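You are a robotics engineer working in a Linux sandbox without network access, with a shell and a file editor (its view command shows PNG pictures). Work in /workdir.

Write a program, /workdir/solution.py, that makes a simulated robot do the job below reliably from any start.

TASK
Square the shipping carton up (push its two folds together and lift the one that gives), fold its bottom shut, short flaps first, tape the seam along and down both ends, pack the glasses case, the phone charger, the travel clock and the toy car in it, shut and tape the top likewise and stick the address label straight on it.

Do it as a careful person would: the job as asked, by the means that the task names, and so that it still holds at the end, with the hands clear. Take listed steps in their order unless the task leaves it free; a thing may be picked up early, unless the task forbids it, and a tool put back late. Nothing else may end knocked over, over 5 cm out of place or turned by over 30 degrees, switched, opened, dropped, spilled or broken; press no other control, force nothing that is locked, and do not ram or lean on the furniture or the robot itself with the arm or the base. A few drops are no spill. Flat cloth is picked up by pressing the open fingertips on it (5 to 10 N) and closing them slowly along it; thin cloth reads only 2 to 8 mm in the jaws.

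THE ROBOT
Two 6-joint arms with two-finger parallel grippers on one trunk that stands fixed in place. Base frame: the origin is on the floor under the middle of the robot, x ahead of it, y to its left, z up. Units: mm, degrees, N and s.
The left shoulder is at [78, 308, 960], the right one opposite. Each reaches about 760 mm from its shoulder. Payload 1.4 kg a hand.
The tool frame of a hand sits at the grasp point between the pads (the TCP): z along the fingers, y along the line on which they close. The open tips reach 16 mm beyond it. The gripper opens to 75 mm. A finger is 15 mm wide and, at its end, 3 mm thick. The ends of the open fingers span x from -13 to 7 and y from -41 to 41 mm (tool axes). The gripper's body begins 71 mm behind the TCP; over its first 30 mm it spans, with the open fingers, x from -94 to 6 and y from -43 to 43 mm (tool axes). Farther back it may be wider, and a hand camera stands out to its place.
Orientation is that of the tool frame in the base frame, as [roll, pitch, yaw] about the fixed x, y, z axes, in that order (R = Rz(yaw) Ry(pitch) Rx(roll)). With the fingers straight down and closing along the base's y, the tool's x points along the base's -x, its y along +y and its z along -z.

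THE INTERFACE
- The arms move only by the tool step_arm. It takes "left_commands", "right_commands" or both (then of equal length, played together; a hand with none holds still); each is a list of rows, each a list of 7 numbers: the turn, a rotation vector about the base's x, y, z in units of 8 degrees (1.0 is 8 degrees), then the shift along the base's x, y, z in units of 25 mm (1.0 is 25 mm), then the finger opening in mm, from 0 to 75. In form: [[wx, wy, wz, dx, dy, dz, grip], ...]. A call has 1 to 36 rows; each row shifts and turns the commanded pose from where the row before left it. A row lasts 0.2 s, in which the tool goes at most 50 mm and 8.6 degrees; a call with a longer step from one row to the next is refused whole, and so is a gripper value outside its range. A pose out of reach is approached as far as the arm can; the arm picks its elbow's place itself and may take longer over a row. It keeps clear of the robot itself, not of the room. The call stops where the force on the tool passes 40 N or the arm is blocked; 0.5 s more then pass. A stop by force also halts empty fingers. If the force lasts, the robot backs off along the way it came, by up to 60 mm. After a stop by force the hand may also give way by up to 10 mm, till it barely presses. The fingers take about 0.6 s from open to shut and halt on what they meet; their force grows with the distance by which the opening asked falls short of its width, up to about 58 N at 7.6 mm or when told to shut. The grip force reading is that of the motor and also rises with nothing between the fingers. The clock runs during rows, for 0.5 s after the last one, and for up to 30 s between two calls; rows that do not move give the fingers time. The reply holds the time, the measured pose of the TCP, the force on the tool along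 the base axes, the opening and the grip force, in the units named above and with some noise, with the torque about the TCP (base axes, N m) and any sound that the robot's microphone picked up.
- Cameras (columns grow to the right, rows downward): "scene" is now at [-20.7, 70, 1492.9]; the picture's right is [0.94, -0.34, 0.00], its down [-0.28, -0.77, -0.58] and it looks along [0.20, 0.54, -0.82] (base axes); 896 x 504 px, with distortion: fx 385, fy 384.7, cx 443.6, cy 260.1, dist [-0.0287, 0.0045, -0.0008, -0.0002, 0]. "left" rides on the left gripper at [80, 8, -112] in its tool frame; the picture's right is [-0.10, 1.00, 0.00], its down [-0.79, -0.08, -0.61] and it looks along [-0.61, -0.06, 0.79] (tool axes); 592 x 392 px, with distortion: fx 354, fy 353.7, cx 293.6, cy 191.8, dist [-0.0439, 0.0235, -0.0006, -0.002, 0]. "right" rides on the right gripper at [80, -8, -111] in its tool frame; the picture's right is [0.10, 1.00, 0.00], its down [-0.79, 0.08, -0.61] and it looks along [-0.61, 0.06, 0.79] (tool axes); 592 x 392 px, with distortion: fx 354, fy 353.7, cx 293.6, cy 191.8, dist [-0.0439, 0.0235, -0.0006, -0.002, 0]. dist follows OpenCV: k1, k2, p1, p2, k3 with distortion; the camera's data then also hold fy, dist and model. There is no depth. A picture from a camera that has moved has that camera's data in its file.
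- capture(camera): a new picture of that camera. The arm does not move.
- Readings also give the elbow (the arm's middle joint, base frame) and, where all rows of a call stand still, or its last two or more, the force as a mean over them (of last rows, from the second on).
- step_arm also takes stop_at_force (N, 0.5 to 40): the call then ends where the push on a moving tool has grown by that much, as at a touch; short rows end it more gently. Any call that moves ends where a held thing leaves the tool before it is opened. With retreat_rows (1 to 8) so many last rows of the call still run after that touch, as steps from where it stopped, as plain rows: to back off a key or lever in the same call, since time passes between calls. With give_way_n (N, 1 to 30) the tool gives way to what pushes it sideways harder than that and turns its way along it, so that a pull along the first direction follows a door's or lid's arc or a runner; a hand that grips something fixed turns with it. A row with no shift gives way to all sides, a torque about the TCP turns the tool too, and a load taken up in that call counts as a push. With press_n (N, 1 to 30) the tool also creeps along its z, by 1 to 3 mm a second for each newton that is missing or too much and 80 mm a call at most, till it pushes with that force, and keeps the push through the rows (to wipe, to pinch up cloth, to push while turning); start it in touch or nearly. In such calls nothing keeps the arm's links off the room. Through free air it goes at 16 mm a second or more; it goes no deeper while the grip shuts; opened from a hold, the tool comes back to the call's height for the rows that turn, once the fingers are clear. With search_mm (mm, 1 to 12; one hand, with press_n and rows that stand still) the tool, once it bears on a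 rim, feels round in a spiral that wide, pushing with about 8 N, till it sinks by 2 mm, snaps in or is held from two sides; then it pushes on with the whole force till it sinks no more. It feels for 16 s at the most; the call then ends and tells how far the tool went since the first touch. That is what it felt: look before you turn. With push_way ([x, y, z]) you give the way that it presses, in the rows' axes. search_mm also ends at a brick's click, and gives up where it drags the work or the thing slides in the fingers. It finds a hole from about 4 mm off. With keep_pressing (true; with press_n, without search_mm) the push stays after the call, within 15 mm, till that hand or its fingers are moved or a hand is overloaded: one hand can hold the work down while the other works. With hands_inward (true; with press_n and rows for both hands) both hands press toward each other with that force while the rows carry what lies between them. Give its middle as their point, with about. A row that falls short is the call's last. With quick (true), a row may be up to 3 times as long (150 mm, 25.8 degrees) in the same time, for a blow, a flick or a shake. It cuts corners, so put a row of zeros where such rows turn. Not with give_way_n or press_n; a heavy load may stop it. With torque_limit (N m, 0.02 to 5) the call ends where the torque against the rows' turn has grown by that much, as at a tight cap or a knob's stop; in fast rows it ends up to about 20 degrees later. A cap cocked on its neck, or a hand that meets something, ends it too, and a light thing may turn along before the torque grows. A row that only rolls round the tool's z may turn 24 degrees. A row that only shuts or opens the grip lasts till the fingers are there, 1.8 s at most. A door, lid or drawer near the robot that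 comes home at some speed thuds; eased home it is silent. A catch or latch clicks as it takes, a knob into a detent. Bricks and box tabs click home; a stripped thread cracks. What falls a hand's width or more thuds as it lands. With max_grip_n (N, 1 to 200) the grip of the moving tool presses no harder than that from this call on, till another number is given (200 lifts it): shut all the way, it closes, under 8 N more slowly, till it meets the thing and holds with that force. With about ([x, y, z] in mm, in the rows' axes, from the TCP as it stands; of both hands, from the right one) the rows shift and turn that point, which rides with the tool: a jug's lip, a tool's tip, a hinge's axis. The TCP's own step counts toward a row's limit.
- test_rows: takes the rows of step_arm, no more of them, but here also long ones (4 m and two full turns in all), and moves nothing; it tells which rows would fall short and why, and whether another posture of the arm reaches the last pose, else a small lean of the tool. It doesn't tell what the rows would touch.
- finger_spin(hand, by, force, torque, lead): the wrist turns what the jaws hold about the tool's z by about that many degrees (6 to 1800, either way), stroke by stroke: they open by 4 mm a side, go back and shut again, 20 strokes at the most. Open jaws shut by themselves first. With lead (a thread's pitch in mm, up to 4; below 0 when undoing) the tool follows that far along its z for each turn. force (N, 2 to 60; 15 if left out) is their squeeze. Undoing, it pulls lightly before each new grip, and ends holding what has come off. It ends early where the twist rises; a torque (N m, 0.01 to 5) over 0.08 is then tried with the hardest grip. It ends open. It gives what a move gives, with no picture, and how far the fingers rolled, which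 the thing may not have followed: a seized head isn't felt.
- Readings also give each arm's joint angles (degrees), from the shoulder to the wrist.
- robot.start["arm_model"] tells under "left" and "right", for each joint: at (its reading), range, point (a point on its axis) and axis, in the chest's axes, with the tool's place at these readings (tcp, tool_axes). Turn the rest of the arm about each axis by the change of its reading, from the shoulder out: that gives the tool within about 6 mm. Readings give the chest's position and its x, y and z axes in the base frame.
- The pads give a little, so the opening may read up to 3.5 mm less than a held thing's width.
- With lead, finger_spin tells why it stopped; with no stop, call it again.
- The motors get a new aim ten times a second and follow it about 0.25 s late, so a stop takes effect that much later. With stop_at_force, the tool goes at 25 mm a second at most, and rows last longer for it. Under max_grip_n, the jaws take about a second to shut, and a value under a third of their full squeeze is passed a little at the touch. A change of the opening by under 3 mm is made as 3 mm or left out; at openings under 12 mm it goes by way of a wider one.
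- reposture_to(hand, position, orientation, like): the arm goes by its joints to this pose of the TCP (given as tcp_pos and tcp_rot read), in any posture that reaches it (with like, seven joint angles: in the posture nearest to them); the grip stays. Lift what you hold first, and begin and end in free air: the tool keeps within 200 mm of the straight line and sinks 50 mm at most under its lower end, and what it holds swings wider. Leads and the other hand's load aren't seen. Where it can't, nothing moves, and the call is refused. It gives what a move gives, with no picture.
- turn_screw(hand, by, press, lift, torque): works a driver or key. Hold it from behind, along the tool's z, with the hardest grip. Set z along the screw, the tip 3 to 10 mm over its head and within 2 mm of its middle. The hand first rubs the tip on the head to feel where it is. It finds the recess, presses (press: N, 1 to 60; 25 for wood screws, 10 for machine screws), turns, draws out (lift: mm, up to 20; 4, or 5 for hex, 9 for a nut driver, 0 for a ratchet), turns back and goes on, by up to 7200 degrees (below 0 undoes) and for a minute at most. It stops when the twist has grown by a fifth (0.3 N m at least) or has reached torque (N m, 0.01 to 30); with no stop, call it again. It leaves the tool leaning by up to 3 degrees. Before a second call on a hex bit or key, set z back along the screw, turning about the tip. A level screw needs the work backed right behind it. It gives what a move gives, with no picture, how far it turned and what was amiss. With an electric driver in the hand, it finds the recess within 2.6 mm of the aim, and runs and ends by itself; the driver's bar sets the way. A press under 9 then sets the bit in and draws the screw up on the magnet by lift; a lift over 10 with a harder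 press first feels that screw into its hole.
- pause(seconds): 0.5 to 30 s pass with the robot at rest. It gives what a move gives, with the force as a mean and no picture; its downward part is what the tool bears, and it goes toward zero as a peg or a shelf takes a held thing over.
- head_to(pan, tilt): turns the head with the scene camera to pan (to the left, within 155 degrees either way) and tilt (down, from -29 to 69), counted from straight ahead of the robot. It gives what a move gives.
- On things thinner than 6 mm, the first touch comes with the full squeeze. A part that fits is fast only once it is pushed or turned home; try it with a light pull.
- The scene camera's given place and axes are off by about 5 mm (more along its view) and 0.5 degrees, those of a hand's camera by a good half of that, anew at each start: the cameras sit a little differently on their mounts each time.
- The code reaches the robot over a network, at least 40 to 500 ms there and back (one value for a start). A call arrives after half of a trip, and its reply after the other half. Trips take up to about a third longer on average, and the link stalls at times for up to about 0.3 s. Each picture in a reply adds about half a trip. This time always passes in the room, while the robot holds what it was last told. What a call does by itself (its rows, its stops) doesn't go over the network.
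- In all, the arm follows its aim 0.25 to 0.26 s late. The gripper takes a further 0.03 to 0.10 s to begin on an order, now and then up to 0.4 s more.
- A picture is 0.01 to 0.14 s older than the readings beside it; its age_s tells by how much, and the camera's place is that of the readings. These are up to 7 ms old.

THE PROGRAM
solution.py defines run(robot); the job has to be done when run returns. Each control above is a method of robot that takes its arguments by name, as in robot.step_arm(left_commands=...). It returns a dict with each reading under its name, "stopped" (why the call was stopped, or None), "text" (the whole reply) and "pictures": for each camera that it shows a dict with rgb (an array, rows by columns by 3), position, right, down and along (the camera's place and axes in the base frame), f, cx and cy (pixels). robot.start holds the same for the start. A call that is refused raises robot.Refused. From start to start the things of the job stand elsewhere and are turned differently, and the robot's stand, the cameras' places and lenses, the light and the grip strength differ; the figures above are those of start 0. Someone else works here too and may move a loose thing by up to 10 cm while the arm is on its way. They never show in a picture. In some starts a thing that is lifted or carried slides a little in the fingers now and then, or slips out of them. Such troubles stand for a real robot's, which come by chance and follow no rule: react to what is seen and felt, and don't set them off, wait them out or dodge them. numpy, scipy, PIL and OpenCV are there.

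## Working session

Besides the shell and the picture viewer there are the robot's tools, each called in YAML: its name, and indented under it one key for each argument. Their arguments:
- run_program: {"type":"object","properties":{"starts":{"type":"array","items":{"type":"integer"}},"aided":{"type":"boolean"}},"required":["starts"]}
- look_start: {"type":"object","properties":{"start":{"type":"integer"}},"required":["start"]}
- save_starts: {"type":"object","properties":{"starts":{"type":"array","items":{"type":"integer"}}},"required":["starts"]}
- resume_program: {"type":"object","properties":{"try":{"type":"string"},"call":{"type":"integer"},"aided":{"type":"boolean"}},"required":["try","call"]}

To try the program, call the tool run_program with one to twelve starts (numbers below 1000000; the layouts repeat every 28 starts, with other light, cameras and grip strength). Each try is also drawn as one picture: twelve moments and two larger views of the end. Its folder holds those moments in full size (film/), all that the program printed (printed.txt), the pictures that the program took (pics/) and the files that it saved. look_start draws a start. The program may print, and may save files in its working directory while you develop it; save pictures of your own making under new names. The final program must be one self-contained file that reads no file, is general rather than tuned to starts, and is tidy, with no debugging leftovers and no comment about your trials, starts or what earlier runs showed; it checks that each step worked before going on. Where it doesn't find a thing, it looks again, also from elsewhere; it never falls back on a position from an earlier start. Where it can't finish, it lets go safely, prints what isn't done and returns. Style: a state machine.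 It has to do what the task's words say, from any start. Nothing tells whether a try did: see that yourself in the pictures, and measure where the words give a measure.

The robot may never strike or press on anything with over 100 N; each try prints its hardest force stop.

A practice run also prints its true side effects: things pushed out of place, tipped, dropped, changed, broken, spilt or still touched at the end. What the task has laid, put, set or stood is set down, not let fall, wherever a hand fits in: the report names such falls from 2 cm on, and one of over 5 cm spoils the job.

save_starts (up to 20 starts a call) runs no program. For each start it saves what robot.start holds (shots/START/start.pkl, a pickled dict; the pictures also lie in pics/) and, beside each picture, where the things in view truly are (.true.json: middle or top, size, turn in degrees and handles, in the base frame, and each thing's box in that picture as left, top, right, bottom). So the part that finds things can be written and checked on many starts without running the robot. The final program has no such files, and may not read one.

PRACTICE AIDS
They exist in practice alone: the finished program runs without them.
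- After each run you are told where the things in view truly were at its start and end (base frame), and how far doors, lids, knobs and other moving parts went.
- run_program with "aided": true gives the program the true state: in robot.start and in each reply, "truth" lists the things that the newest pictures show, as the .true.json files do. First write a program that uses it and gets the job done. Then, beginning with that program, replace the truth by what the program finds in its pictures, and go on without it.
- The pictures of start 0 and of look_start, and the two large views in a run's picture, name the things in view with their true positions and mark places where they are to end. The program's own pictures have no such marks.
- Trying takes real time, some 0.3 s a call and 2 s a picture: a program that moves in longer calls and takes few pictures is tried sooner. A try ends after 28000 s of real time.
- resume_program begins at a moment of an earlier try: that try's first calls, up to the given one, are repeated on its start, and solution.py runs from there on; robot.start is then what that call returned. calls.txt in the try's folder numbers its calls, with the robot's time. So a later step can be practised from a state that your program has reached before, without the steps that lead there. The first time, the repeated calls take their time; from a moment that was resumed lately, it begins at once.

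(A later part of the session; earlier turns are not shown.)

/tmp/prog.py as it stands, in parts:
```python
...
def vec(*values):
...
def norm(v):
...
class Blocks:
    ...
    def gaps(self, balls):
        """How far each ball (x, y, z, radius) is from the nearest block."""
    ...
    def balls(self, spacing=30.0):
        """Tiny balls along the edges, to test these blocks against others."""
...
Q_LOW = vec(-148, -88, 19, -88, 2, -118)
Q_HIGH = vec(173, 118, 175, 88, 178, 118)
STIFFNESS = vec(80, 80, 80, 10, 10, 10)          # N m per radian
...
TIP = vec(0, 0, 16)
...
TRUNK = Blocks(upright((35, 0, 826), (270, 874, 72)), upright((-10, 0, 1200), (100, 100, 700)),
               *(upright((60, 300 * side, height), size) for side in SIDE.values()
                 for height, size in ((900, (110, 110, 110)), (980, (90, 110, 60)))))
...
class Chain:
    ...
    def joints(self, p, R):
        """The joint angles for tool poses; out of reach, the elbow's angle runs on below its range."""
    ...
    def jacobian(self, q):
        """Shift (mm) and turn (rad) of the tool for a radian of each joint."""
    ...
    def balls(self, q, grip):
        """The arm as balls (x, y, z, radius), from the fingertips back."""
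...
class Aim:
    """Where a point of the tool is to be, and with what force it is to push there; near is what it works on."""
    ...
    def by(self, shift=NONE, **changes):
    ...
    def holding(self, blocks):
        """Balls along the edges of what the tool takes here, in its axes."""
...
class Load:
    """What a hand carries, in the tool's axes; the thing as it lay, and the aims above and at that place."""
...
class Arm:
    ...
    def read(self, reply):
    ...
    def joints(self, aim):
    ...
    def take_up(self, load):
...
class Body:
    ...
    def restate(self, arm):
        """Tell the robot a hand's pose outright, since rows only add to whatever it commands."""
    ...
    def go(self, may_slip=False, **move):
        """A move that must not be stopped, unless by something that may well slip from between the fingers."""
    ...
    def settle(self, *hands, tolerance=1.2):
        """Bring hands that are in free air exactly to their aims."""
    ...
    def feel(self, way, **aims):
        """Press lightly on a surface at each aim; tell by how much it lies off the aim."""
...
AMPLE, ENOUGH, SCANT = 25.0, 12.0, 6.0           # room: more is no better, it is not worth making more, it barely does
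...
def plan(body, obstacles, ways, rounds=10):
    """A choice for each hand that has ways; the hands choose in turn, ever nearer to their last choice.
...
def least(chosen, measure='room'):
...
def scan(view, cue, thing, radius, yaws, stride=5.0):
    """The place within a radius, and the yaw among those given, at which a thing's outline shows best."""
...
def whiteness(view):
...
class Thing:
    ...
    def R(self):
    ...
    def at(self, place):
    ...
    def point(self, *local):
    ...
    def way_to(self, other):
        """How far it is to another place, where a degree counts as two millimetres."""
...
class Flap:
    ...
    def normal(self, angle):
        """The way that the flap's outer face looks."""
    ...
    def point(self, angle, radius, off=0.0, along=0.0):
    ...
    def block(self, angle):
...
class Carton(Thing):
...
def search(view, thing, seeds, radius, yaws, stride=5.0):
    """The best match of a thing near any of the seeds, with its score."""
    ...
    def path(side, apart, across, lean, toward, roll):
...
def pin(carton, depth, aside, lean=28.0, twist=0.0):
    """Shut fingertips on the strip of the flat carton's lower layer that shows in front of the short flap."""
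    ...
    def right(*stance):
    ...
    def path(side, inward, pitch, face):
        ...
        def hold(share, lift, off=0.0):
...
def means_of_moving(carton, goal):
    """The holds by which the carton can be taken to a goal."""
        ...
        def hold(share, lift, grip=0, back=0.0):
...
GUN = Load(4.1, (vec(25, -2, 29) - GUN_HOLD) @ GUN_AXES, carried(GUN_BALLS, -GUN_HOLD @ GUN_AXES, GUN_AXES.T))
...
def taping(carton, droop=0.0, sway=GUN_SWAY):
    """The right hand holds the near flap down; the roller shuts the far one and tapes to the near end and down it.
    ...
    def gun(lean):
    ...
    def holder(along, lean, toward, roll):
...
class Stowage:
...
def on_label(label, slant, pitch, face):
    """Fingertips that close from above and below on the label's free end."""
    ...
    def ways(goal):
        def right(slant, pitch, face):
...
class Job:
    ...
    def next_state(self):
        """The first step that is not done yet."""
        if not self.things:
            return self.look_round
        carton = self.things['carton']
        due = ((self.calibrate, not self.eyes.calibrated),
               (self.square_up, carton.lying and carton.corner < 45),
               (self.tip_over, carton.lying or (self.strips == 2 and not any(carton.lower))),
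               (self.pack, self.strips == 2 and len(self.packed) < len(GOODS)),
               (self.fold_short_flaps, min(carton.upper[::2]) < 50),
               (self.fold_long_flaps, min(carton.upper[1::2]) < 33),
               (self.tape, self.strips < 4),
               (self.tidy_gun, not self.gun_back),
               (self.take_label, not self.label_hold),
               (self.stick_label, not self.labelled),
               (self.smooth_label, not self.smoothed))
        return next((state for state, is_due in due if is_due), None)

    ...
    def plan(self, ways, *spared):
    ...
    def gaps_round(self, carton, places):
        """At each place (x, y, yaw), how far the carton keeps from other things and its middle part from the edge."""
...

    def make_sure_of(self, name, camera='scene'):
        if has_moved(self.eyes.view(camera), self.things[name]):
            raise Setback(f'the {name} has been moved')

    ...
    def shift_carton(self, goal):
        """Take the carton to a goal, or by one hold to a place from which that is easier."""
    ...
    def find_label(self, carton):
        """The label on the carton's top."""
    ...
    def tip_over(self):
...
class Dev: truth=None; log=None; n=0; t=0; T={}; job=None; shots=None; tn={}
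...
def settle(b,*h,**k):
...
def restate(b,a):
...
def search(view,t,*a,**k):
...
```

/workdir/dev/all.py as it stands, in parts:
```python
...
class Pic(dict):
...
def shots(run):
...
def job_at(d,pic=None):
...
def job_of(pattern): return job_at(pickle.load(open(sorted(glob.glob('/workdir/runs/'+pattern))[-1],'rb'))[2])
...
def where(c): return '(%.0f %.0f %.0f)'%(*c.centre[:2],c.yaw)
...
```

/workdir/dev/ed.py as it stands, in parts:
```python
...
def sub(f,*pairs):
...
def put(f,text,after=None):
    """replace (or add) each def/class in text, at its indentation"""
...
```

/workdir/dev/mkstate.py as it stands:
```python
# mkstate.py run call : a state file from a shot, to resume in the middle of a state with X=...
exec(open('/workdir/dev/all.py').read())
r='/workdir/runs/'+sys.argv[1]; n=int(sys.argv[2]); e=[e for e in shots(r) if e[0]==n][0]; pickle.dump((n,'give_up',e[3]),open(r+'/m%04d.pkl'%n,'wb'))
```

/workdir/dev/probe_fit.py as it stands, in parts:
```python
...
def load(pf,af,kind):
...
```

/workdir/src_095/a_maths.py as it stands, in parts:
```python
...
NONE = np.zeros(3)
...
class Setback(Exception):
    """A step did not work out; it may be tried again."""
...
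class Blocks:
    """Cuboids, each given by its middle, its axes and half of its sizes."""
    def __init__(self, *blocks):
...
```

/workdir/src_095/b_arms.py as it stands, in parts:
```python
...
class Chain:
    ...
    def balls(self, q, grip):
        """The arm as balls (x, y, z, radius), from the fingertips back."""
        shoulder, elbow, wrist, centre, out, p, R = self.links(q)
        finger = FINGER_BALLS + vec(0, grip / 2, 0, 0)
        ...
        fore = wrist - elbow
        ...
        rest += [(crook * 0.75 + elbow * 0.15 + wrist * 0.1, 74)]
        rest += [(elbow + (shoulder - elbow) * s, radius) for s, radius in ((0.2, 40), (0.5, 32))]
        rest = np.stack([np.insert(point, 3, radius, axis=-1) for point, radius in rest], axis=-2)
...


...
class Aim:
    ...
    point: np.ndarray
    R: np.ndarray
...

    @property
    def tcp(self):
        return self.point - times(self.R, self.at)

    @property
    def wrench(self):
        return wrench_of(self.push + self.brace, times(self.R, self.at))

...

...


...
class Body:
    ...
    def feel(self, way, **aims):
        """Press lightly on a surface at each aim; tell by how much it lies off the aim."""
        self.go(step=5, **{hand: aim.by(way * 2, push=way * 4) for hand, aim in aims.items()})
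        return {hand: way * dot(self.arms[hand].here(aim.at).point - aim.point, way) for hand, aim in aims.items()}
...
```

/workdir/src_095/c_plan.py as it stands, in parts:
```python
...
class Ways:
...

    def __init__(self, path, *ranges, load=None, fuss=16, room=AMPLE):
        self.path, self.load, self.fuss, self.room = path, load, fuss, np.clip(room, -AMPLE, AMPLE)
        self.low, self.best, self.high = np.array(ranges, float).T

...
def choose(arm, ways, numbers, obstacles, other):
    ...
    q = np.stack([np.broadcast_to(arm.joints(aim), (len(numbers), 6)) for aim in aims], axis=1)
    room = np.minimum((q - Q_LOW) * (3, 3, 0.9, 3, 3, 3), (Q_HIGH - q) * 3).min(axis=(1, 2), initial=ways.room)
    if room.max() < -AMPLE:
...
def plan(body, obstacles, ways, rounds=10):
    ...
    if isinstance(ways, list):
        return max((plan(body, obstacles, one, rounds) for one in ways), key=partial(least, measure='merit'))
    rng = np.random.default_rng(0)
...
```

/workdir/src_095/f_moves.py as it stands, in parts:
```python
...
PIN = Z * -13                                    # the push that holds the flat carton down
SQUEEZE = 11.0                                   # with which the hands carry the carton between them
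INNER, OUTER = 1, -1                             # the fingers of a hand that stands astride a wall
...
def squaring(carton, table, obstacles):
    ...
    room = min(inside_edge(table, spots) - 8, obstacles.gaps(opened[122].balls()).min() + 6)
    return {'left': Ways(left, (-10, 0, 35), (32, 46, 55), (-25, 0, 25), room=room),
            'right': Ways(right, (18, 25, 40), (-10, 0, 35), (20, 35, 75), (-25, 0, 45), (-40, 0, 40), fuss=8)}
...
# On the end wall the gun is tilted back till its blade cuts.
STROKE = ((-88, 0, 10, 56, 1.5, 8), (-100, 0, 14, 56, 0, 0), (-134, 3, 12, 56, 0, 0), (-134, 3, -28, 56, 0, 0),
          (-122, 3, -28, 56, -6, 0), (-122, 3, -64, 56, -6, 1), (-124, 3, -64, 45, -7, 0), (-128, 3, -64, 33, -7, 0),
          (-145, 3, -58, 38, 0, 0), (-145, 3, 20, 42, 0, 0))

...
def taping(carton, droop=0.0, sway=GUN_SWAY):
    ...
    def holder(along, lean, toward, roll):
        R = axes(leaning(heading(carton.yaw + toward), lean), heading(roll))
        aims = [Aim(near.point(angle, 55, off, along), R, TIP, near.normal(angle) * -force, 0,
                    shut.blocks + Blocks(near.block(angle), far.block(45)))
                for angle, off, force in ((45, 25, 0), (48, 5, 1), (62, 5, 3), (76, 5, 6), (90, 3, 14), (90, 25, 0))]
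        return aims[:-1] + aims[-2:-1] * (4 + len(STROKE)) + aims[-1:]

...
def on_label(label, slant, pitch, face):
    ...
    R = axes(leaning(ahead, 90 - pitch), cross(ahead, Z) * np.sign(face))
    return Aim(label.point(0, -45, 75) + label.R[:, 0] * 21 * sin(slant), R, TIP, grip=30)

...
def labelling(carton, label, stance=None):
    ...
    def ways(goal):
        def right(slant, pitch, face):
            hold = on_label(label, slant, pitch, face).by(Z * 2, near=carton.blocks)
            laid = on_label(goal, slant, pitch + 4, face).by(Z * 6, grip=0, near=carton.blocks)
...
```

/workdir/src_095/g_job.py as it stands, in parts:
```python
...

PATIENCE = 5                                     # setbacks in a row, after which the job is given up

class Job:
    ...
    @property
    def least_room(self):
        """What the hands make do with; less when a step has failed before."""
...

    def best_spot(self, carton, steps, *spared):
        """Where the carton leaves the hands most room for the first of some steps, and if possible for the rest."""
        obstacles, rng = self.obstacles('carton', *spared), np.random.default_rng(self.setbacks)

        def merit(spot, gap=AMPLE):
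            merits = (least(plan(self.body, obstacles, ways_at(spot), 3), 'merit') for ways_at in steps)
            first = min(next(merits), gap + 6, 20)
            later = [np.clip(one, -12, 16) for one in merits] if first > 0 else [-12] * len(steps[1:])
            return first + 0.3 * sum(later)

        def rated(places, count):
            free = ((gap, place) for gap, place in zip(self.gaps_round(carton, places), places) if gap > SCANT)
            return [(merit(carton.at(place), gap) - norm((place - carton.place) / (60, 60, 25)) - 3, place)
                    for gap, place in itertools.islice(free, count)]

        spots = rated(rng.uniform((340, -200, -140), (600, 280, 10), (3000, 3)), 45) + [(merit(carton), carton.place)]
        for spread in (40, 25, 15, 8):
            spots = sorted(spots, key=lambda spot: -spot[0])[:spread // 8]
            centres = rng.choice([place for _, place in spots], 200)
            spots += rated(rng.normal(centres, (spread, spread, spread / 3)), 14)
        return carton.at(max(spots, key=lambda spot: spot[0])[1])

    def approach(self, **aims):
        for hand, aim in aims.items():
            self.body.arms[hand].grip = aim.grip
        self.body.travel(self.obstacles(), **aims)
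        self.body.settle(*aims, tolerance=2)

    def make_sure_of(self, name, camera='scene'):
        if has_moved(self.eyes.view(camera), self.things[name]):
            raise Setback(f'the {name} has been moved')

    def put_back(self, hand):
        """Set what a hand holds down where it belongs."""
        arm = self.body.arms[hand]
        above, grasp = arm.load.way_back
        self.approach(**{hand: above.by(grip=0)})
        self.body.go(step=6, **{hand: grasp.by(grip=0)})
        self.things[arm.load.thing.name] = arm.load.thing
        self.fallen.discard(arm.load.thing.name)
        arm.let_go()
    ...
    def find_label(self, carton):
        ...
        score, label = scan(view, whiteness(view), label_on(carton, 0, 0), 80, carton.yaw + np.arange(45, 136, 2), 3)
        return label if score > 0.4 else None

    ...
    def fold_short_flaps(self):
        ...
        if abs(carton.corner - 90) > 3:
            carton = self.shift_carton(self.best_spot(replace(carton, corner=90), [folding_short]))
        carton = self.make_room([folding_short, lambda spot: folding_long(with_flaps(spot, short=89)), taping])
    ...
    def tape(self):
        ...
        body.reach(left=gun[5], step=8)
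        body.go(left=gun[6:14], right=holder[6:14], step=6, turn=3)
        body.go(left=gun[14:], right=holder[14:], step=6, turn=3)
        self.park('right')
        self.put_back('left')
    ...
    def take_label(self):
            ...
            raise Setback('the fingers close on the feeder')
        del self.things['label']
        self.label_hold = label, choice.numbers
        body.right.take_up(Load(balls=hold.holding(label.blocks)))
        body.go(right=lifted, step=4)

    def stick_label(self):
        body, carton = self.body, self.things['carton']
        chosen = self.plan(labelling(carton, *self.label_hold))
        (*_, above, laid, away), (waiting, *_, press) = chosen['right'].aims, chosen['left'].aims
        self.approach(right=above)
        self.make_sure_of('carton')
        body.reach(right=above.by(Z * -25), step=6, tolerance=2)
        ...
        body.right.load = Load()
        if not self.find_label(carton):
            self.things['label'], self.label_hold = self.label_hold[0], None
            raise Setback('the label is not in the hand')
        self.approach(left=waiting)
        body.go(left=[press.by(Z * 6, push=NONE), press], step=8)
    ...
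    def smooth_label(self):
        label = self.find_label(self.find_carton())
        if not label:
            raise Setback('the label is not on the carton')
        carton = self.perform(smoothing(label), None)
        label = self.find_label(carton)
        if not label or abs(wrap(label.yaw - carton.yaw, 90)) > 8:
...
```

View /tmp/m.png

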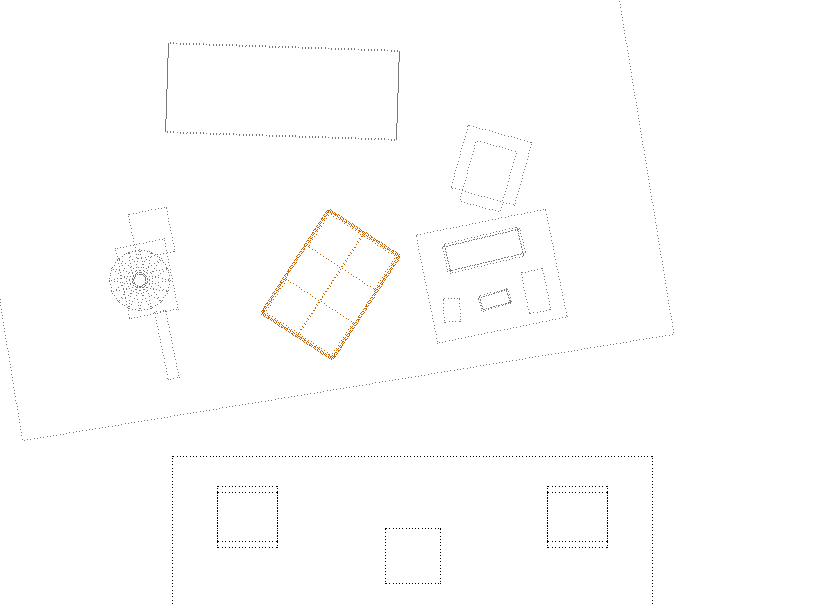

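```bash
cd /workdir && cat > /tmp/b.py <<'E'
exec(open('/workdir/dev/all.py').read())
Dev.log=open('/dev/null','w')
out=[]
for r,a,e in pickle.load(open('/tmp/gunpics.pkl','rb')):
    if r<'095': continue
    j=job_at(e[3],Pic(e[2])); c=j.things['carton']; arm=j.body.left
    Q=np.array([arm.joints(a) for a in taping(c)['left'].path(48.0)])
    out.append('%s/%d%s %.0f %.0f'%(r[3:],j.strips,where(c),Q[:,4].max(),Q[:,1].min()))
print(' | '.join(out))
j=job_of('095_start70/s0296*'); c=j.things['carton']; arm=j.body.left
for low in ((0,)*4,(90,)*4):
  c=replace(c,lower=low); print('lower',low)
  for y in (-100,0,100,200):
    line=[]
    for x in (420,460,500,540,580,620):
        ok=[];ok2=[]
        for yaw in range(-100,0,2):
            A=taping(c.at(vec(x,y,yaw)))['left'].path(48.0); Q=np.array([arm.joints(a) for a in A])
            room=min(np.minimum((Q-Q_LOW)*(3,3,.9,3,3,3),(Q_HIGH-Q)*3).min(),TRUNK.gaps(arm.balls(Q,0,GUN)).min())
            if room>12: ok.append(yaw)
            if room>12 and Q[:,4].max()<166: ok2.append(yaw)
        line.append('%10s %10s'%tuple('%d..%d'%(o[0],o[-1]) if o else '-' for o in (ok,ok2)))
    print('%4d'%y,' |'.join(line))
E
python3 /tmp/b.py
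```

```text
65/0(471 100 -34) 160 -33 | 65/1(487 90 -34) 159 -32 | 65/2(476 96 -32) 160 -23 | 65/3(497 53 -34) 160 -15 | 67/0(481 116 -33) 155 -37 | 67/1(477 160 -31) 154 -49 | 67/2(448 36 -40) 156 -22 | 67/3(522 -3 -47) 139 -23 | 68/0(389 -63 -60) 151 -43 | 68/1(507 30 -35) 158 -18 | 68/2(423 -31 -48) 158 -21 | 68/3(480 40 -31) 158 -2 | 68/3(490 43 -34) 158 -13 | 70/0(487 150 -28) 159 -34 | 70/1(468 124 -35) 158 -44 | 70/1(494 136 -26) 159 -24 | 70/1(508 135 -28) 158 -31 | 71/0(465 117 -34) 158 -34 | 71/1(583 138 -35) 136 -38 | 71/2(552 113 -27) 156 -17 | 71/3(583 95 -41) 134 -27 | 73/0(443 -16 -45) 158 -25 | 73/1(401 -132 -72) 133 -39 | 73/1(408 -134 -75) 129 -38 | 73/2(396 -63 -57) 155 -34 | 73/3(481 40 -33) 158 -6 | 73/3(494 39 -35) 158 -16 | 74/0(479 75 -39) 153 -41 | 74/1(505 32 -42) 149 -34 | 74/2(467 10 -34) 157 -0 | 74/3(544 -3 -55) 127 -23 | 75/0(506 97 -30) 156 -25 | 75/1(558 112 -43) 129 -44 | 75/2(457 45 -42) 155 -35 | 75/3(526 34 -40) 148 -25 | 76/0(438 48 -45) 158 -41 | 76/1(495 3 -51) 139 -39 | 76/2(449 -59 -42) 159 1 | 76/3(456 -94 -62) 137 -23 | 76/3(460 -94 -63) 135 -23
lower (0, 0, 0, 0)
-100   -74..-52   -74..-52 |  -70..-44   -70..-44 |  -68..-40   -68..-40 |  -66..-40   -66..-40 |  -64..-42   -64..-42 |  -62..-48   -62..-48
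   0   -52..-46   -52..-46 |  -50..-40   -50..-40 |  -60..-34   -60..-34 |  -58..-30   -58..-30 |  -56..-28   -56..-28 |  -54..-30   -54..-30
 100          -          - |  -38..-36   -38..-36 |  -36..-28   -36..-28 |  -48..-24   -48..-24 |  -46..-20   -46..-20 |  -46..-16   -46..-16
 200          -          - |         -          - |  -24..-20   -24..-20 |  -38..-14   -38..-14 |  -36..-10   -36..-10 |   -36..-8    -36..-8
lower (90, 90, 90, 90)
-100   -64..-52   -64..-52 |  -72..-40   -72..-40 |  -68..-36   -68..-36 |  -66..-34   -66..-34 |  -64..-36   -64..-36 |  -62..-40   -62..-40
   0   -50..-46   -50..-46 |  -48..-32   -48..-32 |  -48..-28   -48..-28 |  -58..-24   -58..-24 |  -56..-22   -56..-22 |  -54..-24   -54..-24
 100          -          - |  -36..-36   -36..-36 |  -34..-20   -34..-20 |  -34..-16   -34..-16 |  -46..-14   -46..-14 |  -46..-10   -46..-10
 200          -          - |         -          - |  -22..-22   -22..-22 |   -22..-8    -22..-8 |   -26..-4    -26..-4 |   -36..-2    -36..-2
```

```bash
cd /workdir && cat > /tmp/c.py <<'E'
import glob,re
for f in sorted(glob.glob('runs/09[45]_*/log.txt')):
    t=open(f).read(); m=re.search(r'== tip_over.*?== fold_long',t,re.S) or re.search(r'== tip_over.*',t,re.S)
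    if not m: continue
    out=[]
    for l in m[0].split('\n'):
        if l.startswith('=='): out.append('|'+l.split()[1][:3])
        elif l.startswith('  plan'): out.append(''.join('%s%s'%x for x in re.findall(r'([lr]) (-?\d+)/',l)))
        elif re.match(r'  seen',l) and (not out or not out[-1].startswith('c')):
            x=re.search(r'-> \((\S+) (\S+) (\S+)\) . c(\d+)',l); r=re.search(r'rw=(\d+)',l); out.append('c%s(%s)@%s,%s,%d'%(x[4],r[1] if r else '',x[1],x[2],float(x[3])))
    print(f[5:8],f[14:16],*out[:22])
E
python3 /tmp/c.py
```

```text
094 53 |tip r23 c86()@521,-4,-112 |fol l25r25 c90()@518,-6,-111 l18r18 c90()@515,-7,-113 |fol
094 54 |tip r12 c85()@528,23,-98 |fol l25r25 c91()@527,21,-98 l18r18 c90()@527,18,-99 |fol
094 55 |tip l20 c84()@451,29,-86 |fol l25r25 c91()@452,29,-86 l18r18 c90()@450,28,-87 |fol
094 57 |tip r25 c77()@543,-99,-129 |fol l20r25 c90()@467,-90,-104 l18r18 c90()@465,-88,-106 |fol
094 58 |tip l17 c85()@541,220,-67 |fol l25 c79()@454,186,-95 |rec c79()@454,186,-95 |fol l25r25 c90()@453,186,-96 l18r18 c90()@449,183,-97 |fol
094 59 |tip r25 c75()@512,93,-127 |fol l25r25 c87()@471,108,-110 l18r18 c90()@473,110,-113 |fol
094 60 |tip l18 c85()@430,338,-64 |fol l25 c76()@379,259,-80 |rec c76()@379,259,-80 |fol l25r25 c90()@379,259,-79 l18r18 |rec |rec c104()@363,320,-75
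094 61 |tip r25 c77()@502,55,-117 |fol l25r25 c90()@503,56,-117 l18r18 c90()@501,61,-119 |fol
094 62 |tip r21 c87()@556,25,-117 |fol l25r25 c91()@542,17,-110 l18r18 c90()@538,12,-111 |fol
094 63 |tip r22 c84()@470,137,-66 l25 c82()@458,141,-67 |fol l25r25 c91()@455,144,-68 l18r18 c90()@450,144,-69 |fol
094 64 |tip r22 c83()@435,190,-67 l25 c83()@438,190,-69 |fol l25r25 c89()@438,192,-69 l18r18 c90()@435,194,-69 |fol
095 65 |tip r18 c84()@443,172,-71 l25 c84()@436,176,-71 |fol l25r25 c89()@432,182,-69 l18r18 c90()@429,185,-71 |fol
095 67 |tip l25 c85()@463,137,-66 l25 c83()@458,143,-67 |fol l25r25 c90()@456,146,-67 l18r18 c90()@455,143,-70 |fol
095 68 |tip r25 c86()@500,54,-111 |fol l25r25 c90()@500,54,-110 l17r18 c90()@499,55,-113 |fol
095 70 |tip r19 c83()@420,222,-69 l25 c81()@416,223,-70 |fol l25r25 c89()@413,227,-68 l18r18 c90()@409,229,-71 |fol
095 71 |tip l20 c85()@459,260,-76 |fol l25r20 c92()@403,196,-103 l18r18 c90()@401,192,-104 |fol
095 72 |tip l18 c85()@472,290,-74 |fol l25 c81()@432,217,-100 |rec c81()@432,217,-100 |fol l25r8 c85()@439,231,-99 |rec c85()@439,231,-99 |fol l25r11 c87()@441,238,-97 |rec c87()@441,238,-97 |fol l25r11 c82()@440,251,-92
095 73 |tip l21 c80()@497,11,-79 |fol l25r25 c89()@496,11,-79 l18r18 c90()@494,9,-80 |fol
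095 74 |tip r21 c85()@421,185,-66 l25 c84()@418,184,-66 |fol l25r25 c91()@416,186,-66 l18r18 c90()@413,184,-67 |fol
095 75 |tip r20 c78()@490,88,-108 r25 c83()@477,85,-109 |fol l25r25 c90()@476,86,-108 l18r18 c90()@476,88,-109 |fol
095 76 |tip r25 c83()@495,64,-111 r25 c85()@490,65,-112 |fol l25r25 c90()@488,66,-112 l17r18 c90()@484,66,-115 |fol
```

```bash
cd /workdir && awk '/== fold_long_flaps 4/,/== tape/' runs/095_start75/log.txt | grep -v "reco \|back \|restate\|insi" | sed 's/err.*//' | cut -c1-130 | awk '!(/seen/ && $2==p){print} {p=$2}' | head -50; grep -B8 "SETBACK something" runs/095_start68/log.txt | cut -c1-170; grep "^18[0-9]\|^19[0-9]" runs/095_start68/settle.txt
```

```text
== fold_long_flaps 469 t 1170.8 cpu 278.2
  plan l 25/23 [41 28  0] r 24/22 [51 30  0]
476 perf l 1,0,-2 p0 w74 r -1,-4,-1 p0 w74 ltf=72 rtf=84 rw=87 C=458,-28,792/153/90
  seen 479 (485 46 -29.5) S c90 [74  0 79  0] -> (486 47 -25.5) S c90 [72  0 73  0] 0.90 
  plan l 25/24 [ 21 -15   0   0   0] r 25/24 [-18  12   0   0  -1]
483 perf l -1,-3,1 p0 w40 r 0,-1,-2 p0 w40 ltf=72 rtf=84 rw=87 C=443,-28,792/147/90
  seen 485 (484 46 -32.5) S c90 [74  0 79  0] -> (479 44 -31.1) S c90 [73  0 77  0] 0.87 
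  plan l 25/24 [  2 -20   0  -1   0] r 25/25 [-2 14  0  0 -1]
488 perf l 0,0,0 p0 w40 r -1,1,-2 p0 w40 ltf=72 rtf=84 rw=87 C=455,-26,792/152/90
  seen 490 (490 49 -27.9) S c90 [74  0 79  0] -> (486 48 -26.9) S c90 [72  0 77  0] 0.91 
  plan l 25/24 [ 21 -15   0   0   0] r 25/25 [-21  12   0   0   0]
493 perf l 0,-3,1 p0 w40 r -1,-1,-1 p0 w40 ltf=72 rtf=84 rw=87 C=443,-28,792/147/90
  seen 495 (484 45 -32.1) S c90 [74  0 79  0] -> (479 43 -30.9) S c90 [72  0 77  0] 0.87 
  plan l 25/24 [  8 -18   0  -1   0] r 25/25 [-3 14  0  1  0]
499 perf l -2,0,0 p0 w40 r -1,1,-3 p0 w40 ltf=72 rtf=84 rw=87 C=453,-25,792/152/90
  seen 501 (490 49 -28.0) S c90 [74  0 79  0] -> (483 49 -26.7) S c90 [72  0 76  0] 0.90 
SETBACK the hands have no room ['fold_long_flaps', 'perform', 'begin', 'g', 'plan']
== recover 501 t 1339.9 cpu 339.7
  seen 509 (483 49 -26.7) S c90 [72  0 75  0] -> (483 49 -26.7) S c90 [72  0 75  0] 0.89 
== fold_long_flaps 509 t 1350.0 cpu 340.6
  plan l 25/24 [  4 -18   0   0  -1] r 25/25 [-11  10   0   0   0]
514 perf l 0,-2,2 p0 w40 r 0,-1,-3 p0 w40 ltf=72 rtf=84 rw=87 C=443,-20,792/152/90
  seen 516 (474 59 -26.6) S c90 [72  0 75  0] -> (473 54 -25.8) S c90 [72  0 75  0] 0.87 
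  plan l 25/25 [  7 -13   0   0   0] r 25/25 [-11  10   0   0   0]
521 perf l 0,-1,0 p0 w40 r 0,0,1 p0 w40 ltf=72 rtf=84 rw=87 C=441,-13,792/152/90
  seen 523 (476 63 -27.5) S c90 [72  0 75  0] -> (471 61 -26.7) S c90 [72  0 74  0] 0.90 
  plan l 25/25 [ 14 -12   0   0   0] r 25/25 [ 1 11  0 -1 -1]
526 perf l 0,-2,0 p0 w40 r 0,-1,-3 p0 w40 ltf=72 rtf=84 rw=87 C=444,-21,792/153/90
  seen 528 (477 56 -26.5) S c90 [72  0 75  0] -> (473 53 -25.6) S c90 [72  0 75  0] 0.87 
  plan l 25/25 [  7 -13   0   0   0] r 25/25 [-11  10   0   0   0]
534 perf l 3,-2,5 p0 w40 r 0,-2,-3 p0 w40 ltf=72 rtf=84 rw=87 C=440,-13,792/152/90
  seen 536 (475 64 -27.6) S c90 [72  0 75  0] -> (471 61 -26.7) S c90 [72  0 73  0] 0.91 
  plan l 25/25 [ 12 -14   0   0   0] r 25/25 [-10   8   0   0   0]
540 perf l -2,-2,0 p0 w40 r 0,-2,-3 p0 w40 ltf=72 rtf=84 rw=87 C=445,-19,792/153/90
  seen 542 (478 56 -26.5) S c90 [72  0 75  0] -> (474 55 -25.4) S c90 [72  0 75  0] 0.90 
SETBACK the hands have no room ['fold_long_flaps', 'perform', 'begin', 'g', 'plan']
== recover 542 t 1520.2 cpu 405.3
  seen 550 (474 55 -25.4) S c90 [72  0 75  0] -> (474 55 -25.4) S c90 [72  0 75  0] 0.90 
== fold_long_flaps 550 t 1530.2 cpu 406.1
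  plan l 25/24 [ 22 -19   0  -1  -1] r 25/23 [20 22  0  0 -2]
556 perf l -1,-2,-2 p0 w40 r 0,0,0 p0 w40 ltf=72 rtf=84 rw=87 C=412,-10,792/134/90
  seen 558 (468 52 -45.6) S c90 [72  0 75  0] -> (463 50 -44.5) S c90 [73  0 73  0] 0.87 
  plan l 10/7 [27 34  0] r 10/10 [15  0  0]
  seen 591 (463 50 -44.5) S c90 [90 46 90 46] -> (457 45 -42.1) S c90 [90 52 90 49] 0.94 
== tape 591 t 1630.1 cpu 439.6
  seen 173 (380 -12 -54.3) S c90 [90 46 90 46] -> (377 -17 -53.5) S c90 [90 51 90 55] 0.75 err [-7.  1.  1.] 0.5 
  seen 173 (380 -12 -54.3) S c90 [91  0 95  0] -> (385 -14 -55.9) S c90 [91  0 95  0] 0.33 err [-2.  6.  1.] -1.9 
== tape 173 t 454.6 cpu 138.6
  plan l 22/18 [ 47 -44   0] r 22/18 [ 49 -45   0]
183 perf l 3,7,0 p0 w75 r -2,3,-5 p0 w75 kbf=53 fbf=49 C=365,-61,866/-67/90
  seen 186 (420 -49 -50.9) S c90 [90 51 90 55] -> (428 -28 -66.3) S c90 [90 52 90 56] 0.72 err [-8.  2.  1.] 0.7 fbf=47
  seen 186 (377 -17 -53.5) S c90 [90 51 90 55] -> (428 -28 -66.3) S c90 [90 52 90 55] 0.70 err [-8.  2.  1.] 0.7 fbf=47
  plan l 22/18 [ 49 -45   0] r 22/18 [ 46 -45   0]
SETBACK something is in the hand's way ['tape', 'make_room', 'shift_carton', 'perform', 'begin', 'approach', 'settle', 'settle']
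181 tape l12.9 r5.8 l8.3 l6.2 l5.9 = 5.9 1.7
```

```bash
cd /workdir && cat > /tmp/b.py <<'E'
exec(open('/workdir/dev/all.py').read())
Dev.log=open('/dev/null','w')
for run in sorted(glob.glob('runs/09[145]_*')):
    t=open(run+'/log.txt').read(); S=[e for e in shots(run) if e[6]=='square_up' and e[5][-3:-1]==['square_up','make_sure_of']]
    P=re.findall(r'plan l \S+ \[(.*?)\] r.*\n(?:.*restate.*\n)*(?:.*>>.*\n)?(\d+) feel l (\S+)',t); out=[]
    for e,(p,n,m) in zip(S,P):
        j=job_at(e[3],e[2]); c=j.things['carton']; L=j.body.left; a,lean,tw=map(float,p.split())
        K=[]
        for aim in (pin(c,-14,a),pin(c,10,a,lean,tw)):
            q=L.joints(aim); J=L.chain.jacobian(q)[:,:3]/1000; K.append(np.linalg.inv(J.T@np.diag(1/STIFFNESS)@J)[2,2]/1000)
        rest=t[t.index(n+' feel l'):].split('\n==')[0]; sb=re.search('SETBACK (.*?) \[',rest)
        out.append('d%.0f e%.0f K%.1f/%.1f %s'%(norm((aim.point-L.chain.foot)[:2]),q[2],*K,sb[1][-25:] if sb else ''))
    print(run[5:8],run[-2:],*out,sep=' | ')
E
python3 /tmp/b.py 2>&1 | tail -40
```

```text
/tmp/b.py:11: SyntaxWarning: invalid escape sequence '\['
  rest=t[t.index(n+' feel l'):].split('\n==')[0]; sb=re.search('SETBACK (.*?) \[',rest)
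091 | 41 | d299 e164 K3.1/2.3 
091 | 42 | d287 e157 K1.8/1.3 
091 | 43 | d323 e123 K0.8/0.6 
091 | 44 | d297 e155 K1.8/1.4 
091 | 45 | d456 e100 K0.5/0.4 
091 | 46 | d332 e160 K2.2/1.3 ton has fallen flat again | d337 e159 K1.9/1.2 
091 | 47 | d382 e152 K1.6/1.2  is now the measured one) | d382 e152 K1.6/1.2  is now the measured one) | d382 e152 K1.6/1.2  is now the measured one) | d382 e152 K1.6/1.2  is now the measured one)
091 | 48 | d449 e132 K0.9/0.9 ton has fallen flat again | d459 e132 K0.9/1.0 
091 | 49 | d276 e164 K3.5/2.7 
091 | 50 | d453 e79 K0.4/0.4 
091 | 51 | d452 e134 K0.9/1.0 
091 | 52 | d286 e151 K1.5/1.1 
094 | 53 | d437 e136 K0.9/0.9 
094 | 54 | d449 e122 K0.7/0.6 
094 | 55 | d399 e118 K0.7/0.7 
094 | 56
094 | 57 | d492 e125 K0.7/0.9 ton has fallen flat again | d505 e121 K0.7/0.8 
094 | 58 | d408 e127 K0.8/0.7 
094 | 59 | d319 e160 K2.7/2.0  is now the measured one) | d348 e159 K2.0/1.1 ton has fallen flat again | d363 e157 K1.9/1.2 ton has fallen flat again | d376 e154 K1.8/1.2 
094 | 60 | d299 e157 K2.0/1.5 ton has fallen flat again | d294 e157 K1.8/1.3 ton has fallen flat again | d293 e155 K1.8/1.3 
094 | 61 | d378 e152 K1.5/1.2 ton has fallen flat again | d388 e150 K1.4/1.1 
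094 | 62 | d451 e137 K1.0/1.0 
094 | 63 | d379 e153 K1.7/1.2 ton has fallen flat again | d395 e149 K1.6/1.2 ton has fallen flat again | d414 e145 K1.4/1.2 ton has fallen flat again | d430 e141 K1.2/1.2 
094 | 64 | d324 e146 K1.4/1.1 
095 | 65 | d307 e160 K2.3/1.7 
095 | 66
095 | 67 | d428 e142 K1.2/1.2 
095 | 68 | d378 e149 K1.5/1.3 
095 | 69 | d299 e164 K3.2/2.4  is now the measured one) | d299 e164 K3.2/2.4  is now the measured one) | d299 e164 K3.2/2.4  has slipped off the fold | d305 e162 K3.3/2.5  is now the measured one)
095 | 70 | d267 e159 K2.4/2.0 
095 | 71 | d296 e150 K1.4/1.1 
095 | 72 | d302 e158 K2.0/1.5 
095 | 73 | d456 e101 K0.5/0.4 
095 | 74 | d334 e160 K2.1/1.3 
095 | 75 | d408 e145 K1.3/1.2 
095 | 76 | d453 e131 K0.8/0.9 
```

```bash
cd /workdir && grep -h "  feel \[" runs/09[45]*/log.txt | tr -d '[],' | awk '{print $2}' | sort -n | tr '\n' ' '; cat > /tmp/e.py <<'E'
exec(open('/workdir/dev/ed.py').read())
sub('b_arms',"((0.2, 40), (0.5, 32))","((0.2, 54), (0.5, 32))",
"self.go(step=5, **{hand: aim.by(way * 2, push=way * 4) for hand, aim in aims.items()})",
"self.go(step=5, **{hand: [aim.by(push=NONE), aim.by(way, push=way * 4)] for hand, aim in aims.items()})")
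sub('c_plan',"""    def __init__(self, path, *ranges, load=None, fuss=16, room=AMPLE):
        self.path, self.load, self.fuss, self.room = path, load, fuss, np.clip(room, -AMPLE, AMPLE)
""","""    def __init__(self, path, *ranges, load=None, fuss=16, room=AMPLE, limits=Q_HIGH):
        self.path, self.load, self.fuss, self.limits = path, load, fuss, limits
        self.room = np.clip(room, -AMPLE, AMPLE)
""","(Q_HIGH - q) * 3).min(axis=(1, 2), initial=ways.room)","(ways.limits - q) * 3).min(axis=(1, 2), initial=ways.room)")
put('c_plan','''
def rough_merit(body, obstacles, ways, enough):
    """A quick estimate of the best plan's merit, up to what is enough."""
    best = -np.inf
    for one in ways if isinstance(ways, list) else [ways]:
        if best < enough:
            best = max(best, least(plan(body, obstacles, one, 3), 'merit'))
    return min(best, enough)
''',after='least')
sub('c_plan',"max((plan(body, obstacles, one, rounds) for one in ways)","max((plan(body, obstacles, one) for one in ways)")
sub('f_moves',"(-25, 0, 25), room=room),","(-25, 0, 25), room=room, limits=SUPPLE),",
"SQUEEZE = 11.0 ","SUPPLE = Q_HIGH - (0, 0, 15, 0, 0, 0)            # folded beyond this, an arm is too stiff to press with measure\nSQUEEZE = 11.0 ",
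"""STROKE = ((-88, 0, 10, 56, 1.5, 8), (-100, 0, 14, 56, 0, 0), (-134, 3, 12, 56, 0, 0), (-134, 3, -28, 56, 0, 0),
          (-122, 3, -28, 56, -6, 0), (-122, 3, -64, 56, -6, 1), (-124, 3, -64, 45, -7, 0), (-128, 3, -64, 33, -7, 0),
          (-145, 3, -58, 38, 0, 0), (-145, 3, 20, 42, 0, 0))""",
"""STROKE = ((-89, 0, 10, 56, 1.5, 8), (-100, 0, 14, 56, 0, 0), (-134, 3, 12, 56, 0, 0), (-134, 3, -23, 56, 0, 0),
          (-117, 3, -23, 56, -6, 0), (-118, 3, -61, 56, -6, 1), (-120, 3, -61, 45, -7, 0), (-124, 3, -61, 33, -7, 0),
          (-143, 3, -56, 38, 0, 0), (-143, 3, 20, 42, 0, 0))""",
"""        aims = [Aim(near.point(angle, 55, off, along), R, TIP, near.normal(angle) * -force, 0,
                    shut.blocks + Blocks(near.block(angle), far.block(45)))
                for angle, off, force in ((45, 25, 0), (48, 5, 1), (62, 5, 3), (76, 5, 6), (90, 3, 14), (90, 25, 0))]
""","""        angles = np.maximum((45, 48, 62, 76, 90, 90), 90 * (carton.upper[3] > 80))
        aims = [Aim(near.point(angle, 55, off, along), R, TIP, near.normal(angle) * -force, 0,
                    shut.blocks + Blocks(near.block(angle), far.block(45)))
                for angle, off, force in zip(angles, (25, 5, 5, 5, 3, 25), (0, 1, 3, 6, 14, 0))]
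""",
"hold = on_label(label, slant, pitch, face).by(Z * 2, near=carton.blocks)","hold = on_label(label, slant, pitch, face).by(Z * -3, near=carton.blocks)",
"R, TIP, grip=30)","R, TIP, grip=36)")
put('f_moves','''
def truing(carton):
    return means_of_moving(carton, carton)
''',after='tipping')
put('g_job','''
    def best_spot(self, carton, steps, *spared):
        """Where the carton leaves the hands most room for the first of some steps.

        If possible, that holds when it stands a little askew, and for the other steps too.
        """
        obstacles, rng, rated = self.obstacles('carton', *spared), np.random.default_rng(self.setbacks), []
        wishes = [(steps[0], 4), (steps[0], -4), *((ways_at, 0) for ways_at in steps[1:])]

        def merit(ways_at, place, enough):
            return rough_merit(self.body, obstacles, ways_at(carton.at(place)), enough)

        def cost(place):
            way = norm((place - carton.place) / (60, 60, 25))
            return way + 3 * bool(way) + 20 * self.restless * max(0, 1 - way)

        def rate(places, count):
            free = itertools.islice(((gap, place) for gap, place in zip(self.gaps_round(carton, places), places)
                                     if gap > SCANT or (place == carton.place).all()), count)
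            hopes = [(merit(steps[0], place, np.clip(gap + 6, ENOUGH, 20)) - cost(place), place) for gap, place in free]
            for value, place in sorted(hopes, key=lambda hope: -hope[0]):
                for ways_at, turn in wishes:
                    hopeless = len(rated) > 2 and value < rated[0][0]
                    value -= 0.3 * (28 if hopeless else min(28, 16 - merit(ways_at, place + Z * turn, 16)))
                rated.append((value, place))
                rated.sort(key=lambda spot: -spot[0])

        rate([carton.place, *rng.uniform((340, -200, -140), (620, 280, 10), (5000, 3))], 90)
        for spread in (40, 25, 15, 8):
            centres = rng.choice([place for _, place in rated[:spread // 8]], 200)
            rate(rng.normal(centres, (spread, spread, spread / 3)), 14)
        return carton.at(rated[0][1])

    def make_room(self, steps, *spared):
        """Shift the carton, if need be, to where the hands have room for the next steps; tell where it is then."""
        def room(spot):
            return self.room(steps[0](spot), *spared)

        carton = self.things['carton']
        if room(carton) < ENOUGH or self.restless:
            aim = goal = self.best_spot(carton, steps, *spared)
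            wanted = np.clip(room(goal) - 3, SCANT, ENOUGH - 1)
            for shifts in range(5):
                if (room(carton) >= wanted and shifts >= self.restless) or carton.way_to(goal) < 3:
                    break
                carton = self.shift_carton(aim)
                aim = goal.at(goal.place + np.clip(aim.place - carton.place, (-5, -5, -2), (5, 5, 2)))
        return carton
''')
put('g_job','''
    @property
    def restless(self):
        """Whether a step has failed so often that it is better tried at another spot."""
        return self.in_a_row in (2, 4)
''',after='least_room')
sub('g_job',"PATIENCE = 5  ","PATIENCE = 6  ",
"corner=90), [folding_short]))","corner=90), [truing, folding_short, folding_short]))",
"""        body.go(left=gun[6:14], right=holder[6:14], step=6, turn=3)
        body.go(left=gun[14:], right=holder[14:], step=6, turn=3)
""","""        body.go(left=gun[6:13], step=6, turn=3)
        body.settle('left', tolerance=3)
        wall = body.feel(carton.R[:, 0], left=gun[13])['left']
        body.go(left=[aim.by(wall) for aim in gun[13:]], right=holder[13:], step=6, turn=3)
""",
"return label if score > 0.4 else None","return label if score > 0.6 else None",
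"""        del self.things['label']
        self.label_hold = label, choice.numbers
        body.right.take_up(Load(balls=hold.holding(label.blocks)))
        body.go(right=lifted, step=4)
""","""        body.go(right=lifted, step=4)
        view = self.eyes.view()
        if scan(view, whiteness(view), label, 12, [label.yaw], 3)[0] > 0.62:
            raise Setback('the label is still on the feeder')
        del self.things['label']
        self.label_hold = label, choice.numbers
        body.right.take_up(Load(balls=hold.holding(label.blocks)))
""",
"""        if not self.find_label(carton):
            self.things['label'], self.label_hold = self.label_hold[0], None
            raise Setback('the label is not in the hand')
""","",
"""        if not label:
            raise Setback('the label is not on the carton')
""","""        if not label:
            self.things['label'], self.label_hold, self.labelled = self.label_hold[0], None, False
            raise Setback('the label is not on the carton')
""")
E
python3 /tmp/e.py; cat src/a_maths.py | sed -n 1,60p
```

```text
-1.6 -1.5 -1.3 -1.3 -1.2 -1.1 -1.0 -0.9 -0.4 -0.3 -0.1 0.0 0.1 0.3 0.6 0.6 0.6 0.7 0.7 0.8 1.1 1.2 1.4 1.5 1.6 1.7 1.8 2.0 2.1 2.5 2.8 3.2 """Erect, tape, pack, close and label a shipping carton with two soft arms.

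The file has five parts: geometry, the arms, sight, the things of the job, and the
state machine that does the job. Units are mm, degrees and N, in the base frame.
"""
import copy
import itertools
import math
import re
from contextlib import suppress
from dataclasses import dataclass, field, replace
from functools import cached_property, partial

import cv2
import numpy as np
from scipy.spatial.transform import Rotation

HANDS = ('left', 'right')
SIDE = {'left': 1.0, 'right': -1.0}
OTHER = {'left': 'right', 'right': 'left'}
X, Y, Z = np.eye(3)
NONE = np.zeros(3)
TABLE_TOP = 740.0


class Setback(Exception):
    """A step did not work out; it may be tried again."""


# ---------------------------------------------------------------- geometry

def vec(*values):
    return np.array(values, float)


def norm(v):
    return np.linalg.norm(v, axis=-1)


def unit(v):
    return v / norm(v)[..., None]


def dot(a, b):
    return (a * b).sum(axis=-1)


def cross(a, b):
    return a[..., [1, 2, 0]] * b[..., [2, 0, 1]] - a[..., [2, 0, 1]] * b[..., [1, 2, 0]]


def sin(angle):
    return np.sin(np.radians(angle))


def cos(angle):
    return np.cos(np.radians(angle))


def atan2(y, x):
```

```bash
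cd /workdir && wc -l src/*.py && ls dev && cat dev/build.py | head -80
```

```text
   183 src/a_maths.py
   450 src/b_arms.py
    93 src/c_plan.py
   273 src/d_sight.py
   317 src/e_things.py
   403 src/f_moves.py
   585 src/g_job.py
     3 src/z_run.py
  2307 total
L
__pycache__
all.py
build.py
cam.py
cf.py
ch1.py
crop.py
e18.py
e22.py
e23.py
e31.py
e33.py
e36.py
e39.py
e40.py
e42.py
e48.py
ed.py
film.py
gunlib.py
hooks.py
jumps.py
k1.py
k10.py
k2.py
k3.py
k4.py
k5.py
k6.py
k7.py
k8.py
k9.py
kin.py
last.sh
lg.sh
mkstate.py
mock.py
mock_eyes.py
mont.py
motion.py
p1.py
p2.py
p3.py
p4.py
p5.py
pics.py
pk.py
plane.py
pr3.py
pr4.py
probe081.py
probe_fit.py
probe_make.py
probe_make2.py
probe_make3.py
seen.py
shape.py
sq.py
state.py
surv.py
surv2.py
surv3.py
surv4.py
t1.py
t2.py
t3.py
v1.py
v2.py
v3.py
vk.py
x1.py
x_data.py
xlib.py
ylib.py
# build.py final | build.py [STOP=a,b] [FILM=a,b] [RESUME=runs/x/sNNNN_state.pkl] [FIRST=state] [STRICT=0] [X=dev/extra.py]
import sys,glob
src='\n\n'.join(open(f).read() for f in sorted(glob.glob('/workdir/src/*.py')))
src=src.replace('\n\n\n    # ---','\n\n    # ---')
if sys.argv[1:]!=['final']:
    o=dict(a.split('=',1) for a in sys.argv[1:])
    src+='\nSTOP=%r; FILM=%r; RESUME=%r; FIRST=%r; STRICT=%s\n'%(o.get('STOP','').split(','),[f for f in o.get('FILM','').split(',') if f],o.get('RESUME') and ['/workdir/'+f for p in o['RESUME'].split(',') for f in glob.glob('runs/'+p)],o.get('FIRST'),o.get('STRICT','1'))
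    src+='SET=%r\n'%o.get('SET','')+open('/workdir/dev/hooks.py').read()+(open(o['X']).read() if 'X' in o else '')
compile(src,'solution.py','exec'); open('/workdir/solution.py','w').write(src)
```

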